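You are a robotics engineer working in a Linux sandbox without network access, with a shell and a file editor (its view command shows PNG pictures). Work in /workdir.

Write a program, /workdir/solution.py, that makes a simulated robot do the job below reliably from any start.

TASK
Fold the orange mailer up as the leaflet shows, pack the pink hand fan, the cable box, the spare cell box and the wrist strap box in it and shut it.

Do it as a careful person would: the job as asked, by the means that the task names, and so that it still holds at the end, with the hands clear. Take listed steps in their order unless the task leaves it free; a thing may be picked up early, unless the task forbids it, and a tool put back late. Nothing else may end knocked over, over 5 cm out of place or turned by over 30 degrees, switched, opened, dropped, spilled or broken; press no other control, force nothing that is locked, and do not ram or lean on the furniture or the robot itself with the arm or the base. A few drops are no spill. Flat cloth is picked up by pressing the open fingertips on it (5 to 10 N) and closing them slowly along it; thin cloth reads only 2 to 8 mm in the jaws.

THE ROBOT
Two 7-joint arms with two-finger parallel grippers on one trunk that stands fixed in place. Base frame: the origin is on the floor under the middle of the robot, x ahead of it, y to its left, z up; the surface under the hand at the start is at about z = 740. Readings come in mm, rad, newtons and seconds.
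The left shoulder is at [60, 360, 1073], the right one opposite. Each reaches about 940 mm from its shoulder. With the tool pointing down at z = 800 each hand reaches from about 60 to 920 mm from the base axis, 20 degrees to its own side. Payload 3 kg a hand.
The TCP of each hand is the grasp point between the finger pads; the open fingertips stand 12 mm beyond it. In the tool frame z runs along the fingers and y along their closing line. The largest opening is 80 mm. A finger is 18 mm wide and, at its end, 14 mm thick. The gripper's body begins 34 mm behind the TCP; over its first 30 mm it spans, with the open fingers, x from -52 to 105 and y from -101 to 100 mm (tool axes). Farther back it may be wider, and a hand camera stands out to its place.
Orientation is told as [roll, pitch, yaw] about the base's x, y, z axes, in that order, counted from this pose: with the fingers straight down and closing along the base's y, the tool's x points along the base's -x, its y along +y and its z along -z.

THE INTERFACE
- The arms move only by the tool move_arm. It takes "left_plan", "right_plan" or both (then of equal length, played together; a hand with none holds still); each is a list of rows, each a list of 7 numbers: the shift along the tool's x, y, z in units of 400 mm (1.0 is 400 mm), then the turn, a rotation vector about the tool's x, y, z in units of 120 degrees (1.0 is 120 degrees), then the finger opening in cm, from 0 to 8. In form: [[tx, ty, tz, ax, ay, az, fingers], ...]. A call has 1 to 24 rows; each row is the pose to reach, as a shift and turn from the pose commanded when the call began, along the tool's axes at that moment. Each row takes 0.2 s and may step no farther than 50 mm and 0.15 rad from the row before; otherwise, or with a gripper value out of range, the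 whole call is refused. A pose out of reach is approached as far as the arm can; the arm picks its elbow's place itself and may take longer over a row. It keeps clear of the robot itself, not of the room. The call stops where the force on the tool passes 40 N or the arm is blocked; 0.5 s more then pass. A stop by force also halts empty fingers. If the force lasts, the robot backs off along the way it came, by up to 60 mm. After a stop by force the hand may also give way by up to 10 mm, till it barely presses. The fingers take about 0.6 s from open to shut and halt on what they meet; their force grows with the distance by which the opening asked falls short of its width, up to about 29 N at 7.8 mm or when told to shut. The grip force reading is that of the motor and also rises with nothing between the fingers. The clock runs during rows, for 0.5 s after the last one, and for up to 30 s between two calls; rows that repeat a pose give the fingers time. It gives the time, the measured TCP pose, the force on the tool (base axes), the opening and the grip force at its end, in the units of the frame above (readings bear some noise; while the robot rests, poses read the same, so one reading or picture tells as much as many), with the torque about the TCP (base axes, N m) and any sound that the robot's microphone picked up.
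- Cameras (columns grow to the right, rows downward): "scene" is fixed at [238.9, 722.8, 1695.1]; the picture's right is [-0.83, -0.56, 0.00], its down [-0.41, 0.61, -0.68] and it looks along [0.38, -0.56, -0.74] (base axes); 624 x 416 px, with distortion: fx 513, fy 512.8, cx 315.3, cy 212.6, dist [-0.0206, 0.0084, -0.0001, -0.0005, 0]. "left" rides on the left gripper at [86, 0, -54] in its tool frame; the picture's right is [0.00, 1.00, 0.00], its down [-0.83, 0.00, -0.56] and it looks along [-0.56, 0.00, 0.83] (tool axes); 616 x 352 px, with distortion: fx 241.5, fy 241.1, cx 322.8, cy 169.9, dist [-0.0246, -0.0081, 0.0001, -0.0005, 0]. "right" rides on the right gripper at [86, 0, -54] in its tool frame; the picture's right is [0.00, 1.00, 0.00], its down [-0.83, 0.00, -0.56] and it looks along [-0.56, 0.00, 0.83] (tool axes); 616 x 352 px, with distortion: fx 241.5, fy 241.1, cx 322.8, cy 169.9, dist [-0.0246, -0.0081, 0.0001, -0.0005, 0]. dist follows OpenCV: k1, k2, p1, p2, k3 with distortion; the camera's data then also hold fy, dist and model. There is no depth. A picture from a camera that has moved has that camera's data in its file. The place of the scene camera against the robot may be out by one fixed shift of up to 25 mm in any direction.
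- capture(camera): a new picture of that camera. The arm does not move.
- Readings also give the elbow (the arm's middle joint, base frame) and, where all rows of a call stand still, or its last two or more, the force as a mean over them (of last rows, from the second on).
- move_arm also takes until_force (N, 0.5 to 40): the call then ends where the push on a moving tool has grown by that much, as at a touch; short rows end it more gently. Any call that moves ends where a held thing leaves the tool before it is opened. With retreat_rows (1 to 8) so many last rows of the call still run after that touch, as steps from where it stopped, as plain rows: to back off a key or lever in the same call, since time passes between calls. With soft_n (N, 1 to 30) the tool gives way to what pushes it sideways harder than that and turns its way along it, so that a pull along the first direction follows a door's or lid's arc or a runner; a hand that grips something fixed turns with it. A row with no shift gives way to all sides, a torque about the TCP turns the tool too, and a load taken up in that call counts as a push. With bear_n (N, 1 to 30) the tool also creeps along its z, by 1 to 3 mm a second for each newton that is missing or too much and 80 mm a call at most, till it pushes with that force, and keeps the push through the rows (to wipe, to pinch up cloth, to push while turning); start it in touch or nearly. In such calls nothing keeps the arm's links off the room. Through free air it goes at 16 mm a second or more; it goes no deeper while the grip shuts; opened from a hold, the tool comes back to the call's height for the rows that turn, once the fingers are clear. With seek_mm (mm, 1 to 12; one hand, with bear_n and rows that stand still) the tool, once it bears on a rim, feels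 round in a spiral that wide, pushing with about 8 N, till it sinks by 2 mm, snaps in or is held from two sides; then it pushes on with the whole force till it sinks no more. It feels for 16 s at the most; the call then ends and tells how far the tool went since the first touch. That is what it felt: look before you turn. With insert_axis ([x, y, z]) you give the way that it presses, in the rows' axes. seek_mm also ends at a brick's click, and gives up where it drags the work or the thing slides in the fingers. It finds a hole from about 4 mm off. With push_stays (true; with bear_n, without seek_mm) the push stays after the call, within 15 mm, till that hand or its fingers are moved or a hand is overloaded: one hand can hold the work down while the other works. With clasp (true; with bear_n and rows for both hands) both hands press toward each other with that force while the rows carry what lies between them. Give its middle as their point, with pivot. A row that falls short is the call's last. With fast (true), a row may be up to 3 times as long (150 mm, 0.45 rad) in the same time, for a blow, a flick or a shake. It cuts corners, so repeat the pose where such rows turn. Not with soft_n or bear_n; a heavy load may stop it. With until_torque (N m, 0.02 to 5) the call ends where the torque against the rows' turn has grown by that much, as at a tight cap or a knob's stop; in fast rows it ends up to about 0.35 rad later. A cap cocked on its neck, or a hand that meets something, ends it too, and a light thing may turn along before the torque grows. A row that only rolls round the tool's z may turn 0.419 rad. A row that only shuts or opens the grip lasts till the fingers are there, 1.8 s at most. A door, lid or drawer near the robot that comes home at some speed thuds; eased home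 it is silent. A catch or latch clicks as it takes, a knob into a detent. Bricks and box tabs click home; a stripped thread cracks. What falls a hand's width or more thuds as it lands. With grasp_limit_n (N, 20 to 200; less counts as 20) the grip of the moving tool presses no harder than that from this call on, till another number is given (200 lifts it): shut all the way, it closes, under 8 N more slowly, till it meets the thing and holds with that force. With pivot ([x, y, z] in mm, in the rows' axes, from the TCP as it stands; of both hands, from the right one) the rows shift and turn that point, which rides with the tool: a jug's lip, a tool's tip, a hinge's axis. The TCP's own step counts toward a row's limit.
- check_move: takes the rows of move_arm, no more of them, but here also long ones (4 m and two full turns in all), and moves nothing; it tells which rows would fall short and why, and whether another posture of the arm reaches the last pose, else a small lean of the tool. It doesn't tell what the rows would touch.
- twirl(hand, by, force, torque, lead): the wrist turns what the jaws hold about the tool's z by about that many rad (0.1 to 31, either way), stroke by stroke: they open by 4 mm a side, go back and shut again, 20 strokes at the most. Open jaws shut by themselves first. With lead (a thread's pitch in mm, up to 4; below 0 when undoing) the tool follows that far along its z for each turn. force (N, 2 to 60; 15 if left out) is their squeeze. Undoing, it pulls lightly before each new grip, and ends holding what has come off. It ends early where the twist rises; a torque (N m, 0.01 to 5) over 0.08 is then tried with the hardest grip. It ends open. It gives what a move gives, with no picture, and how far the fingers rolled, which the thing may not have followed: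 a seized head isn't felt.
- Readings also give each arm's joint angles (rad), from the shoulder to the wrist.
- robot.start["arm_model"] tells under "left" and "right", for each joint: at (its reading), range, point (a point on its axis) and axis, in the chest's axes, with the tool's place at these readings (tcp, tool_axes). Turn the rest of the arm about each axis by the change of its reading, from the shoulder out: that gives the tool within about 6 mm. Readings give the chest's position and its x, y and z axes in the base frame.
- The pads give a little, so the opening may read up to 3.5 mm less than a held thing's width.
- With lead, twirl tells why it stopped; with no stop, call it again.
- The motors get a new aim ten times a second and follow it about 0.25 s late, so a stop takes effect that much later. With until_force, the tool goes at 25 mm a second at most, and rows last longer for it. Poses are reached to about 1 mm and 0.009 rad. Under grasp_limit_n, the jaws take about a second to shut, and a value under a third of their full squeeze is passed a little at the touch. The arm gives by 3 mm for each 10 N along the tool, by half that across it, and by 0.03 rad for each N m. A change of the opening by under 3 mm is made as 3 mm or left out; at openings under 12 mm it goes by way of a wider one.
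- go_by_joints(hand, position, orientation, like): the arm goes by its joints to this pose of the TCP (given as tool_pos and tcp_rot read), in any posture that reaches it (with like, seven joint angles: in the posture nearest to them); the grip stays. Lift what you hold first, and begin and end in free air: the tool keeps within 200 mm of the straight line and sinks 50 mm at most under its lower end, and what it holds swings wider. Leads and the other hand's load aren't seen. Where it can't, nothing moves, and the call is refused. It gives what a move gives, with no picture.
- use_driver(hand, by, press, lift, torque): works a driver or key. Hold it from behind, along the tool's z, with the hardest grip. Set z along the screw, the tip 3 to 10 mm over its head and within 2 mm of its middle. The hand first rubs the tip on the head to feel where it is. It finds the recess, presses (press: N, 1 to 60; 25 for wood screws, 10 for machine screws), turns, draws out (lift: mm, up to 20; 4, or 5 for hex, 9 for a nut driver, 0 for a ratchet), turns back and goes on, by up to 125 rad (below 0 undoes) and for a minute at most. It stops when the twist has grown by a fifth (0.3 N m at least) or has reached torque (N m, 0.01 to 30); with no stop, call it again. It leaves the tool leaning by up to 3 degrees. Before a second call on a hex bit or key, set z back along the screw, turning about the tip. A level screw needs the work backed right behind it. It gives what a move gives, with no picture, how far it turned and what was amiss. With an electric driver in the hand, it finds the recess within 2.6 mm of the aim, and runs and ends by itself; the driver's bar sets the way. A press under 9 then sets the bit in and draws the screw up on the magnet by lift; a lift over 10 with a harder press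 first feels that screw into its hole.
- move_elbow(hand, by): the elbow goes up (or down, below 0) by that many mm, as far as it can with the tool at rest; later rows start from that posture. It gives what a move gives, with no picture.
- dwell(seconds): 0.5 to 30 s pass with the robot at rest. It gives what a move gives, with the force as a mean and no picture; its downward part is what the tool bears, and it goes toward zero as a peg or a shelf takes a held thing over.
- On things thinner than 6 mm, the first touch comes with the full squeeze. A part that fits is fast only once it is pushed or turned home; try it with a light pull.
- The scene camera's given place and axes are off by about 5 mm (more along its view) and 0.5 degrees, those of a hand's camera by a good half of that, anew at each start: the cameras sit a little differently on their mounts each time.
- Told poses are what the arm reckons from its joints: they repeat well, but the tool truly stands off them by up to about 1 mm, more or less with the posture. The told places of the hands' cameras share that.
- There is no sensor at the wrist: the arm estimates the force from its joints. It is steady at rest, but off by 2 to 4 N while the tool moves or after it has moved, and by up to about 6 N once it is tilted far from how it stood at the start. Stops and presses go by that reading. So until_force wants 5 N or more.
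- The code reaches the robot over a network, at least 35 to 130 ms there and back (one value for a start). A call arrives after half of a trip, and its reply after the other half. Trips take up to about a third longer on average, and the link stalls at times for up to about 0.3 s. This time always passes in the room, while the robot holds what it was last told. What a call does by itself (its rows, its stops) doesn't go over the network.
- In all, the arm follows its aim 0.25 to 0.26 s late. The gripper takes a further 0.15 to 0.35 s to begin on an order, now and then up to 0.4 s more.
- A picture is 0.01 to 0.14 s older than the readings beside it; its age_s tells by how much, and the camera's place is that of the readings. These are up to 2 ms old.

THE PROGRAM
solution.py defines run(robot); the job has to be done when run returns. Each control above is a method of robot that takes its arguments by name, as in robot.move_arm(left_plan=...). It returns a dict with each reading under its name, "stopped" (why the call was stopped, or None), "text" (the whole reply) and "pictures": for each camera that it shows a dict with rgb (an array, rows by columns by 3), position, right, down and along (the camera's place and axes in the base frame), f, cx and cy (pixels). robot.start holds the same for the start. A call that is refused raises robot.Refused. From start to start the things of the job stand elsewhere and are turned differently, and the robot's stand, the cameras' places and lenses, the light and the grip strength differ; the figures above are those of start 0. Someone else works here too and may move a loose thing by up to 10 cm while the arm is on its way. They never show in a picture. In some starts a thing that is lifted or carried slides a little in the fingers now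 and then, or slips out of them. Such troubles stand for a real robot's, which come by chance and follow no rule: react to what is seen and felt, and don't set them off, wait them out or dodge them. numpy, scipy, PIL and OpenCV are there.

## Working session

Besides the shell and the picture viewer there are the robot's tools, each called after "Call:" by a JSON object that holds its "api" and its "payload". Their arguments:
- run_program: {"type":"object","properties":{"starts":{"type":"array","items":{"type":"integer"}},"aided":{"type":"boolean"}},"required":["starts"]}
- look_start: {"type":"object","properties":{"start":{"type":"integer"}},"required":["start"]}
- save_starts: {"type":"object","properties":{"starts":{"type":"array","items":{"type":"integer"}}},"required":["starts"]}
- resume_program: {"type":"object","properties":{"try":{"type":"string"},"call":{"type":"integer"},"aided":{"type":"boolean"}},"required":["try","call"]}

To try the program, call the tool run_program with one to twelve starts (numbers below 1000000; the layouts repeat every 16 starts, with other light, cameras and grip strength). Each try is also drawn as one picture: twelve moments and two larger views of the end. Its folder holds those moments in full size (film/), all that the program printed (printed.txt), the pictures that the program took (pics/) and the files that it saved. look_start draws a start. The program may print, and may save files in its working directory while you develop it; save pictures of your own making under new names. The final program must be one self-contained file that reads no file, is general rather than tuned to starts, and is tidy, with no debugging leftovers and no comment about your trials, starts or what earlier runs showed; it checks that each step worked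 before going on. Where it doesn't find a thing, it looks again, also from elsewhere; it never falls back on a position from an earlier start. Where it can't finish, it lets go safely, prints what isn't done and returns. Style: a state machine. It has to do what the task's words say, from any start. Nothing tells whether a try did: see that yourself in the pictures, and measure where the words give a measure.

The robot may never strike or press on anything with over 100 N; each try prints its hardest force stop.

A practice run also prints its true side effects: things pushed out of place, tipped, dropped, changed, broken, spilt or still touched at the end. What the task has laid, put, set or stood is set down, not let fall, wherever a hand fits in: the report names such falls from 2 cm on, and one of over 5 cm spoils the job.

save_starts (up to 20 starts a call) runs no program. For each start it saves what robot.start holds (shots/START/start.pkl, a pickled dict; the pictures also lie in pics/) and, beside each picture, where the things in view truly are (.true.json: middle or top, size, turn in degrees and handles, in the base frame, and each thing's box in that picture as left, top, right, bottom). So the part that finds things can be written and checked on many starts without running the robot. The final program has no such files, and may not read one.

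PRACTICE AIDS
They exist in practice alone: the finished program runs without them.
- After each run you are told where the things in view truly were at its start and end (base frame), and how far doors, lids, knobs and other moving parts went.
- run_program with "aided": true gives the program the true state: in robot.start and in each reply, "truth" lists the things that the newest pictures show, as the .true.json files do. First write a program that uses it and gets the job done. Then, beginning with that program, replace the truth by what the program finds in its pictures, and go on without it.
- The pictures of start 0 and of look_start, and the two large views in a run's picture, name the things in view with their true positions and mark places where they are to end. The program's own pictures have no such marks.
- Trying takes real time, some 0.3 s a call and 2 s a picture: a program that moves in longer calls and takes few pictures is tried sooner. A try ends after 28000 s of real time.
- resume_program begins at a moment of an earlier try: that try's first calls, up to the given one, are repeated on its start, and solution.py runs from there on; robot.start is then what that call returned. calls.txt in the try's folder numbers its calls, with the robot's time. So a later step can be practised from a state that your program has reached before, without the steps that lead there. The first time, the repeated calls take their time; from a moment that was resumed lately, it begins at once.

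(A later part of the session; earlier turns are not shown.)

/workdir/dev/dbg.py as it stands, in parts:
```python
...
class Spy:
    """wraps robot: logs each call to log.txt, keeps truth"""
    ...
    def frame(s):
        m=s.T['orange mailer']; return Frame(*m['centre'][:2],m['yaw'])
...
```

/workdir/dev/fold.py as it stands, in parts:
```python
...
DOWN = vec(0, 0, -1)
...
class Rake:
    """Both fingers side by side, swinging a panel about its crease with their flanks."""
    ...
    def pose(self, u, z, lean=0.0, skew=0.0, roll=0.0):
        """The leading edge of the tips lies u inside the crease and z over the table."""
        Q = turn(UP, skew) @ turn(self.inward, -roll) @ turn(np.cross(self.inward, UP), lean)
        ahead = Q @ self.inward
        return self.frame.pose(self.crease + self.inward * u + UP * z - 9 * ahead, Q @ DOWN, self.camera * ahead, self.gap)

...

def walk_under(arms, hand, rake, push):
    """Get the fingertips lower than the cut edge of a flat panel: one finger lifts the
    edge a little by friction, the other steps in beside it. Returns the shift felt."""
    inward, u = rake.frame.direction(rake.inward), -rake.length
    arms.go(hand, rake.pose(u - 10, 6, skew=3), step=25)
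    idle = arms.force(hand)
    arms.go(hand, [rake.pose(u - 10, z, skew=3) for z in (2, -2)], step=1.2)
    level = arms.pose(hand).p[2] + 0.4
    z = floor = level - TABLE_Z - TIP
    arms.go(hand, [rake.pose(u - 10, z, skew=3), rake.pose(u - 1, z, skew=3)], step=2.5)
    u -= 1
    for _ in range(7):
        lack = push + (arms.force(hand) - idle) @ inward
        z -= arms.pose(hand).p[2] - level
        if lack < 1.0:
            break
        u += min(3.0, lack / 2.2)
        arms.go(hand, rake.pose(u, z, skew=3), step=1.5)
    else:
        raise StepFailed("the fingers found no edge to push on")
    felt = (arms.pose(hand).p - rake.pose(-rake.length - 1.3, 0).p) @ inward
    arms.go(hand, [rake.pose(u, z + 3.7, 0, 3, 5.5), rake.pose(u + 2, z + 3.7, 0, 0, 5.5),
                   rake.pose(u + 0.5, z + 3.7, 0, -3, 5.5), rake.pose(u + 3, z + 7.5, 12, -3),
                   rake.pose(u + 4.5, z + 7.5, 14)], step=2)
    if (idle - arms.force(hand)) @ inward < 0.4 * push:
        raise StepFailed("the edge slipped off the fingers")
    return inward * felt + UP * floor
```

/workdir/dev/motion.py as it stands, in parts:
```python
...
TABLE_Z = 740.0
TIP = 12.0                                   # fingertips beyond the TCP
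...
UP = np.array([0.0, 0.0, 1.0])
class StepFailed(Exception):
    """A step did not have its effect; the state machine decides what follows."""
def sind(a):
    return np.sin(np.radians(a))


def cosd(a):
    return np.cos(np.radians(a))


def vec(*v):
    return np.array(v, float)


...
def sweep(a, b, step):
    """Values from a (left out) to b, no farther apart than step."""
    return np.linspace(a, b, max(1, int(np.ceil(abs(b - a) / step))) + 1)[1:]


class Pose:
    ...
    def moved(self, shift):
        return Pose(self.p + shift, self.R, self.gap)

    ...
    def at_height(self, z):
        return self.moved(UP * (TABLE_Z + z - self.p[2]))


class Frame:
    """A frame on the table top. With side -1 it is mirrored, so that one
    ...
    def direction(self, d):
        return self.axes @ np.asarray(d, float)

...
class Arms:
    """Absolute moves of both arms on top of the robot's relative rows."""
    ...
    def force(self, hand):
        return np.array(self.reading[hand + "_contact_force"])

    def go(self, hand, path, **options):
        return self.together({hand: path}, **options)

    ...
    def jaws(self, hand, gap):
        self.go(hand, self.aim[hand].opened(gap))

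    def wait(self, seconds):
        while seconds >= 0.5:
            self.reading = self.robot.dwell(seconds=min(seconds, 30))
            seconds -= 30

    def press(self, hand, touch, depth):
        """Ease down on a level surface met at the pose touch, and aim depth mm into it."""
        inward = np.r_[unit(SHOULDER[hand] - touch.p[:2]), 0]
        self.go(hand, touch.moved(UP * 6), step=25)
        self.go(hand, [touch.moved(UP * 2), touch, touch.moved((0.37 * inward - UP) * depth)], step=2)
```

```bash
cd /workdir
python3 - <<'E'
s=open('/workdir/dev/fold.py').read()
i=s.index('def walk_under')
s=s[:i]+'''def walk_under(arms, hand, rake, push):
    """Get the fingertips lower than the cut edge of a flat panel: one finger lifts the
    edge a little by friction, the other steps in beside it. Returns the shift felt."""
    inward, u = rake.frame.direction(rake.inward), -rake.length
    skew, roll = np.degrees(vec(4.0, 7.0) / (rake.gap + 28))
    arms.go(hand, rake.pose(u - 10, 6, 0, skew), step=25)
    idle = arms.force(hand)
    arms.go(hand, [rake.pose(u - 10, z, 0, skew) for z in (2, -2)], step=1.2)
    level = arms.pose(hand).p[2] + 0.4
    z = floor = level - TABLE_Z - TIP
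    arms.go(hand, [rake.pose(u - 10, z, 0, skew), rake.pose(u - 1, z, 0, skew)], step=2.5)
    u -= 1
    for _ in range(7):
        lack = push + (arms.force(hand) - idle) @ inward
        z -= arms.pose(hand).p[2] - level
        if lack < 1.0:
            break
        u += min(3.0, lack / 2.2)
        arms.go(hand, rake.pose(u, z, 0, skew), step=1.5)
    else:
        raise StepFailed("the fingers found no edge to push on")
    felt = (arms.pose(hand).p - rake.pose(-rake.length - 1.3, 0).p) @ inward
    arms.go(hand, [rake.pose(u, z + 3.5, 0, skew, roll), rake.pose(u + 2, z + 3.5, 0, 0, roll),
                   rake.pose(u + 0.5, z + 3.5, 0, -skew, roll), rake.pose(u + 3, z + 7.5, 12, -skew),
                   rake.pose(u + 4.5, z + 7.5, 14)], step=2)
    if (idle - arms.force(hand)) @ inward < 0.4 * push:
        raise StepFailed("the edge slipped off the fingers")
    return inward * felt + UP * floor
'''
open('/workdir/dev/fold.py','w').write(s)
E
cat > solution.py <<'E'
import sys
sys.path.insert(0,'/workdir/dev')
from dbg import *
from fold import *
def run(robot):
    spy=Spy(robot); arms=Arms(spy); spy.dwell(seconds=.5); F=spy.frame(); h='right'
    try:
        arms.aim[h].gap=0
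        G=Frame(505,-10,-90)
        arms.go(h,G.pose((0,-69,48),DOWN,(1,0,0),0),step=12,swing=0.06)
        F=spy.frame()
        hold=F.pose((-55,222,3),DOWN,(-1,0,0),80)
        arms.go('left',[F.pose((-250,150,150),DOWN,(-1,0,0),80),hold.moved(UP*50)]); arms.press('left',hold,12)
        arms.jaws(h,40)
        F=spy.frame()
        K=Rake(F,(102.3,222),(-1,0),62.7,camera=1,gap=15)
        spy.tag='back'
        arms.go(h,[arms.aim[h].at_height(120),F.pose((250,0,120),DOWN,(0,-1,0),15),K.pose(-140,100),K.pose(-73,40)])
        off=walk_under(arms,h,K,12)
        def at(a,p=0): return K.at(a,np.interp(a,[11,28],[14,35]),np.interp(a,[11,40],[6,14]),p+np.interp(a,[11,30],[5,2])).moved(off)
        arms.go(h,[at(a) for a in sweep(11,55,5)]+[at(a) for a in sweep(55,25,10)]+[K.pose(-52,13,35)])
        hold0=F.pose((-30,-42,3+9*sind(10)),(0,-sind(10),-cosd(10)),(0,-1,0),80)
        arms.go('left',[hold.moved(UP*90),hold0.moved(UP*90)])
        arms.press('left',hold0,11)
        def peg(a,r,X,tilt=75):
            d=1.5+14*abs(sind(a))+9*abs(cosd(a))*sind(tilt)
            return F.pose((X,69+r*cosd(a)+d*sind(a),1.5+r*sind(a)-d*cosd(a)),(-sind(tilt),0,-cosd(tilt)),(-cosd(tilt),0,sind(tilt)),0)
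        def P(a): return peg(a,np.interp(a,[90,135],[153,125]),np.interp(a,[8,25],[152,138]),np.interp(a,[6,22],[38,75]))
        for a0,a1 in ((6,12),(12,25),(25,60),(60,90)): arms.go(h,[P(a) for a in sweep(a0,a1,4)])
        arms.wait(8)
        arms.go(h,[P(a) for a in sweep(90,40,10)])
        hold=F.pose((-225,0,3+9*sind(10)),(sind(10),0,-cosd(10)),(-1,0,0),80)
        arms.go('left',[hold0.moved(UP*90),hold.moved(UP*90)]); arms.press('left',hold,13)
        assert spy.A['B']>35
        for a0,a1 in ((40,70),(70,90),(90,120),(120,138)): arms.go(h,[P(a) for a in sweep(a0,a1,6)])
        for a0,a1 in ((138,144),(144,149)): arms.go(h,[P(a) for a in sweep(a0,a1,1)])
        spy.capture(camera='scene')
        arms.wait(12)
        arms.go(h,[P(a) for a in sweep(149,72,8)])
        spy.capture(camera='scene')
    except StepFailed as e: print(e)
E
```

```text
(no output)
```

Call:
{"api": "resume_program", "payload": {"try": "019_start1", "call": 17, "aided": true}}

```text
start 1: the program crashed; ended at 113 s after 28 calls; force stops 0; side effects: sample box left inner is still touched; picture: runs/025_start1/film.png
truly, at the start (base frame, mm): orange mailer middle [543.0, -7.0, 741.0], turned -86.0 degrees; pink hand fan middle [473.0, 368.0, 765.0], turned 31.0 degrees; orange mailer inside top [547.0, -7.0, 743.0], turned -86.0 degrees; cable box middle [439.0, -328.0, 750.0], turned -8.0 degrees; spare cell box middle [602.0, -362.0, 752.0], turned 18.0 degrees; wrist strap box middle [810.0, -205.0, 749.0], turned 50.0 degrees; orange mailer left outer wall middle [534.0, 144.0, 741.0], turned to 0.0 degrees (shut 90.0, open 0.0); orange mailer left back ear middle [639.0, 141.0, 741.0], turned to 0.0 degrees (shut 90.0, open 0.0); orange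 mailer left wall top middle [531.0, 185.0, 741.0], turned to 0.0 degrees (shut 90.0, open 0.0); orange mailer left inner wall middle [529.0, 225.0, 741.0], turned to 0.0 degrees (shut 90.0, open 0.0); orange mailer left front ear middle [429.0, 128.0, 741.0], turned to -0.0 degrees (shut 90.0, open 0.0); orange mailer left lid wing middle [747.0, 136.0, 741.0], turned to 0.0 degrees (shut 90.0, open 0.0); orange mailer back wall middle [649.0, 0.0, 741.0], turned to -0.0 degrees (shut 90.0, open 0.0); orange mailer front wall middle [437.0, -13.0, 741.0], turned to 0.0 degrees (shut 90.0, open 0.0); orange mailer lid middle [754.0, 6.0, 741.0], turned to -0.0 degrees (shut 90.0, open 0.0); orange mailer right inner wall middle [557.0, -239.0, 741.0], turned to 0.0 degrees (shut 90.0, open 0.0)
truly, at the end (base frame, mm): orange mailer middle [503.0, -9.0, 742.0], turned -90.0 degrees; pink hand fan middle [473.0, 368.0, 765.0], turned 31.0 degrees; orange mailer inside top [507.0, -9.0, 743.0], turned -90.0 degrees; cable box middle [439.0, -328.0, 750.0], turned -8.0 degrees; spare cell box middle [602.0, -362.0, 752.0], turned 18.0 degrees; wrist strap box middle [810.0, -205.0, 749.0], turned 50.0 degrees; orange mailer left inner wall middle [504.0, 223.0, 741.0], turned to 0.1 degrees (shut 90.0, open 0.0); orange mailer left wall top middle [504.0, 183.0, 741.0], turned to -0.1 degrees (shut 90.0, open 0.0); orange mailer left outer wall middle [504.0, 142.0, 741.0], turned to -0.0 degrees (shut 90.0, open 0.0); orange mailer right lid wing middle [715.0, -138.0, 754.0], turned to 24.6 degrees (shut 90.0, open 0.0); orange mailer left front ear middle [430.0, 132.0, 777.0], turned to -0.9 degrees (shut 90.0, open 0.0); orange mailer right back ear middle [608.0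, -151.0, 742.0], turned to 0.1 degrees (shut 90.0, open 0.0); orange mailer left back ear middle [609.0, 132.0, 742.0], turned to 0.0 degrees (shut 90.0, open 0.0); orange mailer lid middle [715.0, -10.0, 742.0], turned to -0.3 degrees (shut 90.0, open 0.0); orange mailer back wall middle [610.0, -10.0, 742.0], turned to 0.3 degrees (shut 90.0, open 0.0); orange mailer tuck flap middle [816.0, -10.0, 742.0], turned to -0.4 degrees (shut 90.0, open 0.0)
truly, parts that move: orange mailer left outer wall turns from 90 (shut) to 0 (open) degrees: 0 at the start, 0 to 0 on the way, -0 at the end; orange mailer left back ear turns from 90 (shut) to 0 (open) degrees: 0 at the start, 0 to 0 on the way, 0 at the end; orange mailer left wall top turns from 90 (shut) to 0 (open) degrees: 0 at the start, -0.1 to 0 on the way, -0.1 at the end; orange mailer left inner wall turns from 90 (shut) to 0 (open) degrees: 0 at the start, 0 to 0.1 on the way, 0.1 at the end; orange mailer left front ear turns from 90 (shut) to 0 (open) degrees: -0 at the start, -0.9 to -0 on the way, -0.9 at the end; orange mailer left lid wing turns from 90 (shut) to 0 (open) degrees: 0 at the start, 0 to 0 on the way, 0 at the end; orange mailer back wall turns from 90 (shut) to 0 (open) degrees: -0 at the start, -0 to 8.1 on the way, 0.3 at the end; orange mailer front wall turns from 90 (shut) to 0 (open) degrees: 0 at the start, 0 to 90.6 on the way, 83.4 at the end
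Traceback (most recent call last):
  File "solution.py", line 34, in run
    assert spy.A['B']>35
           ^^^^^^^^^^^^^
AssertionError
```

```bash
cd /workdir; dev/l | tail -n +5
```

```text
3  l[-57.1,222.5,65.9]F[0,0,0]g80 M[504,-11,741]-90t0 
4  l[-56.2,223.1,22.8]F[0,0,0]g80 
5  l[-56.5,222.7,15.2]F[0,5,16]g80 
6  r[-1.0,-67.5,59.0]F[0,0,1]g40 F=84
7 back r[252.2,184.4,112.8]F[-1,0,-1]g16 
8  r[185.5,221.5,49.8]F[1,1,1]g16 
9  r[184.9,221.8,15.9]F[0,0,2]g16 
10  r[184.2,222.5,12.3]F[0,-2,10]g15 
11  r[179.0,222.9,12.5]F[6,1,4]g15 
12  r[178.5,222.9,12.5]F[10,0,5]g15 
13  r[178.5,222.9,12.5]F[10,0,5]g15 
14  r[178.4,223.0,12.6]F[13,-1,4]g15 
15  r[177.2,221.7,16.0]F[12,0,0]g16 M[504,-10,741]-90t0 Rw=11
16  r[170.2,221.6,15.6]F[1,1,-1]g16 Rw=22
17  l[-29.3,-39.1,107.0]F[0,2,0]g80 
18  l[-28.3,-39.1,23.0]F[-1,1,0]g80 
19  l[-28.4,-39.4,16.1]F[1,2,21]g80 
20  r[159.7,220.1,28.1]F[-1,0,-2]g0 Rw=33
21  r[151.6,213.7,53.6]F[0,0,-3]g0 B=8 Rw=47 lid=2 LOW8:block
22  r[151.9,160.8,126.3]F[0,1,-1]g0 B=0 Rw=25 lid=-0
23  r[152.0,84.0,156.1]F[0,1,0]g0 
24  l[-28.5,-39.4,16.1]F[1,2,21]g80 r[151.8,84.1,156.0]F[0,1,0]g0 
25  r[151.6,197.3,88.4]F[0,1,0]g0 
26  l[-224.5,0.9,106.5]F[0,0,1]g80 M[503,-9,741]-90t0 
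27  l[-224.4,1.0,22.5]F[-1,1,0]g80 
28  l[-224.5,0.5,16.0]F[2,3,28]g80 
```

```bash
cd /workdir; head -2 runs/025_start1/calls.txt; tail -2 runs/025_start1/calls.txt; python3 - <<'E'
s=open('solution.py').read()
s=s.replace("[at(a) for a in sweep(11,55,5)]+[at(a) for a in sweep(55,25,10)]+[K.pose(-52,13,35)]","[at(a) for a in sweep(11,34,5)]+[at(a) for a in sweep(34,22,6)]+[K.pose(-60,9,25)]")
s=s.replace("np.interp(a,[8,25],[152,138]),np.interp(a,[6,22],[38,75]))","np.interp(a,[4,8,13,18,24,40],[158,155,146,134,122,125]),np.interp(a,[4,8,13,20],[27,48,62,75]))")
s=s.replace("((6,12),(12,25),","((4,8),(8,13),(13,18),(18,25),").replace("sweep(a0,a1,4)","sweep(a0,a1,2 if a1<30 else 5)")
s=s.replace("        assert spy.A['B']>35\n","        if spy.A['B']<35: return\n")
open('solution.py','w').write(s)
E
```

```text
1 3.0 s move_arm
2 4.1 s move_arm
44 110.7 s move_arm
45 113.4 s move_arm
```

Call:
{"api": "resume_program", "payload": {"try": "019_start1", "call": 17, "aided": true}}

```text
start 1: the program ran to its end; ended at 113 s after 30 calls; force stops 0; side effects: sample box left inner is still touched; picture: runs/026_start1/film.png
truly, at the start (base frame, mm): orange mailer middle [543.0, -7.0, 741.0], turned -86.0 degrees; pink hand fan middle [473.0, 368.0, 765.0], turned 31.0 degrees; orange mailer inside top [547.0, -7.0, 743.0], turned -86.0 degrees; cable box middle [439.0, -328.0, 750.0], turned -8.0 degrees; spare cell box middle [602.0, -362.0, 752.0], turned 18.0 degrees; wrist strap box middle [810.0, -205.0, 749.0], turned 50.0 degrees; orange mailer left outer wall middle [534.0, 144.0, 741.0], turned to 0.0 degrees (shut 90.0, open 0.0); orange mailer left back ear middle [639.0, 141.0, 741.0], turned to 0.0 degrees (shut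 90.0, open 0.0); orange mailer left wall top middle [531.0, 185.0, 741.0], turned to 0.0 degrees (shut 90.0, open 0.0); orange mailer left inner wall middle [529.0, 225.0, 741.0], turned to 0.0 degrees (shut 90.0, open 0.0); orange mailer left front ear middle [429.0, 128.0, 741.0], turned to -0.0 degrees (shut 90.0, open 0.0); orange mailer left lid wing middle [747.0, 136.0, 741.0], turned to 0.0 degrees (shut 90.0, open 0.0); orange mailer back wall middle [649.0, 0.0, 741.0], turned to -0.0 degrees (shut 90.0, open 0.0); orange mailer front wall middle [437.0, -13.0, 741.0], turned to 0.0 degrees (shut 90.0, open 0.0); orange mailer lid middle [754.0, 6.0, 741.0], turned to -0.0 degrees (shut 90.0, open 0.0); orange mailer right inner wall middle [557.0, -239.0, 741.0], turned to 0.0 degrees (shut 90.0, open 0.0)
truly, at the end (base frame, mm): orange mailer middle [505.0, -8.0, 742.0], turned -89.0 degrees; pink hand fan middle [473.0, 368.0, 765.0], turned 31.0 degrees; orange mailer inside top [509.0, -8.0, 743.0], turned -89.0 degrees; cable box middle [439.0, -328.0, 750.0], turned -8.0 degrees; wrist strap box middle [810.0, -205.0, 749.0], turned 50.0 degrees; orange mailer left inner wall middle [502.0, 224.0, 741.0], turned to 0.1 degrees (shut 90.0, open 0.0); orange mailer left wall top middle [502.0, 184.0, 741.0], turned to -0.1 degrees (shut 90.0, open 0.0); orange mailer left outer wall middle [503.0, 143.0, 741.0], turned to -0.0 degrees (shut 90.0, open 0.0); orange mailer right lid wing middle [719.0, -132.0, 756.0], turned to 29.4 degrees (shut 90.0, open 0.0); orange mailer left front ear middle [429.0, 132.0, 777.0], turned to -0.9 degrees (shut 90.0, open 0.0); orange mailer right back ear middle [612.0, -148.0, 742.0], turned to 0.1 degrees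 (shut 90.0, open 0.0); orange mailer left back ear middle [608.0, 135.0, 742.0], turned to 0.0 degrees (shut 90.0, open 0.0); orange mailer lid middle [716.0, -5.0, 742.0], turned to -0.1 degrees (shut 90.0, open 0.0); orange mailer back wall middle [612.0, -7.0, 742.0], turned to 0.0 degrees (shut 90.0, open 0.0); orange mailer tuck flap middle [818.0, -4.0, 742.0], turned to 0.2 degrees (shut 90.0, open 0.0); orange mailer right outer wall middle [507.0, -159.0, 742.0], turned to 0.0 degrees (shut 90.0, open 0.0)
truly, parts that move: orange mailer left outer wall turns from 90 (shut) to 0 (open) degrees: 0 at the start, 0 to 0 on the way, -0 at the end; orange mailer left back ear turns from 90 (shut) to 0 (open) degrees: 0 at the start, 0 to 0 on the way, 0 at the end; orange mailer left wall top turns from 90 (shut) to 0 (open) degrees: 0 at the start, -0.1 to 0 on the way, -0.1 at the end; orange mailer left inner wall turns from 90 (shut) to 0 (open) degrees: 0 at the start, 0 to 0.1 on the way, 0.1 at the end; orange mailer left front ear turns from 90 (shut) to 0 (open) degrees: -0 at the start, -0.9 to -0 on the way, -0.9 at the end; orange mailer left lid wing turns from 90 (shut) to 0 (open) degrees: 0 at the start, 0 to 0 on the way, 0 at the end; orange mailer back wall turns from 90 (shut) to 0 (open) degrees: -0 at the start, -0 to 5.6 on the way, 0 at the end; orange mailer front wall turns from 90 (shut) to 0 (open) degrees: 0 at the start, 0 to 90.5 on the way, 83.4 at the end
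```

```bash
cd /workdir; dev/l | tail -n +17
```

```text
15  r[177.6,221.6,15.9]F[10,-2,1]g16 M[505,-10,741]-90t0 Rw=11
16  r[177.0,221.0,15.0]F[1,-3,4]g15 Rw=13
17  l[-27.9,-38.1,107.2]F[1,2,0]g80 M[504,-9,741]-90t0 Rw=12
18  l[-27.3,-38.2,22.7]F[0,0,0]g80 
19  l[-27.3,-38.5,16.1]F[3,2,21]g80 
20  r[171.0,218.0,19.4]F[0,0,-2]g0 M[505,-8,741]-89t0 Rw=22 LOW11:block
21  r[165.6,217.6,27.9]F[2,2,-2]g0 B=2 Rw=27 LOW3:block
22  r[153.7,215.6,38.3]F[2,2,-3]g0 Rw=44 lid=1 LOW3:block
23  r[141.6,211.0,53.5]F[2,1,-2]g0 B=6 Rw=61 lid=3 LOW4:block
24  r[143.6,158.6,126.1]F[0,2,-2]g0 B=0 Rw=29 lid=-0
25  r[141.7,82.1,156.4]F[-1,0,0]g0 
26  l[-27.4,-38.7,16.1]F[0,1,22]g80 r[141.7,82.3,156.3]F[0,0,0]g0 
27  r[143.8,193.9,87.6]F[0,-1,-1]g0 
28  l[-223.5,4.3,106.9]F[-1,0,-1]g80 
29  l[-223.3,3.1,22.4]F[-1,1,0]g80 
30  l[-223.5,3.1,16.2]F[1,3,28]g80 
```

```bash
cd /workdir; ls; ls dev runs
```

```text
dev
pics
runs
shots
solution.py
start0
v
dev:
__pycache__
dbg.py
fold.py
fold_old.py
l
lay.py
lib0.py
mont.py
motion.py
shape.py
util.py

runs:
002_start0
003_start1
004_start1
005_start1
006_start1
007_start1
008_start1
009_start1
010_start1
011_start10
012_start1
013_start10
014_start1
015_start1
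016_start1
017_start1
018_start1
019_start1
020_start1
021_start1
022_start1
023_start1
024_start1
025_start1
026_start1
```

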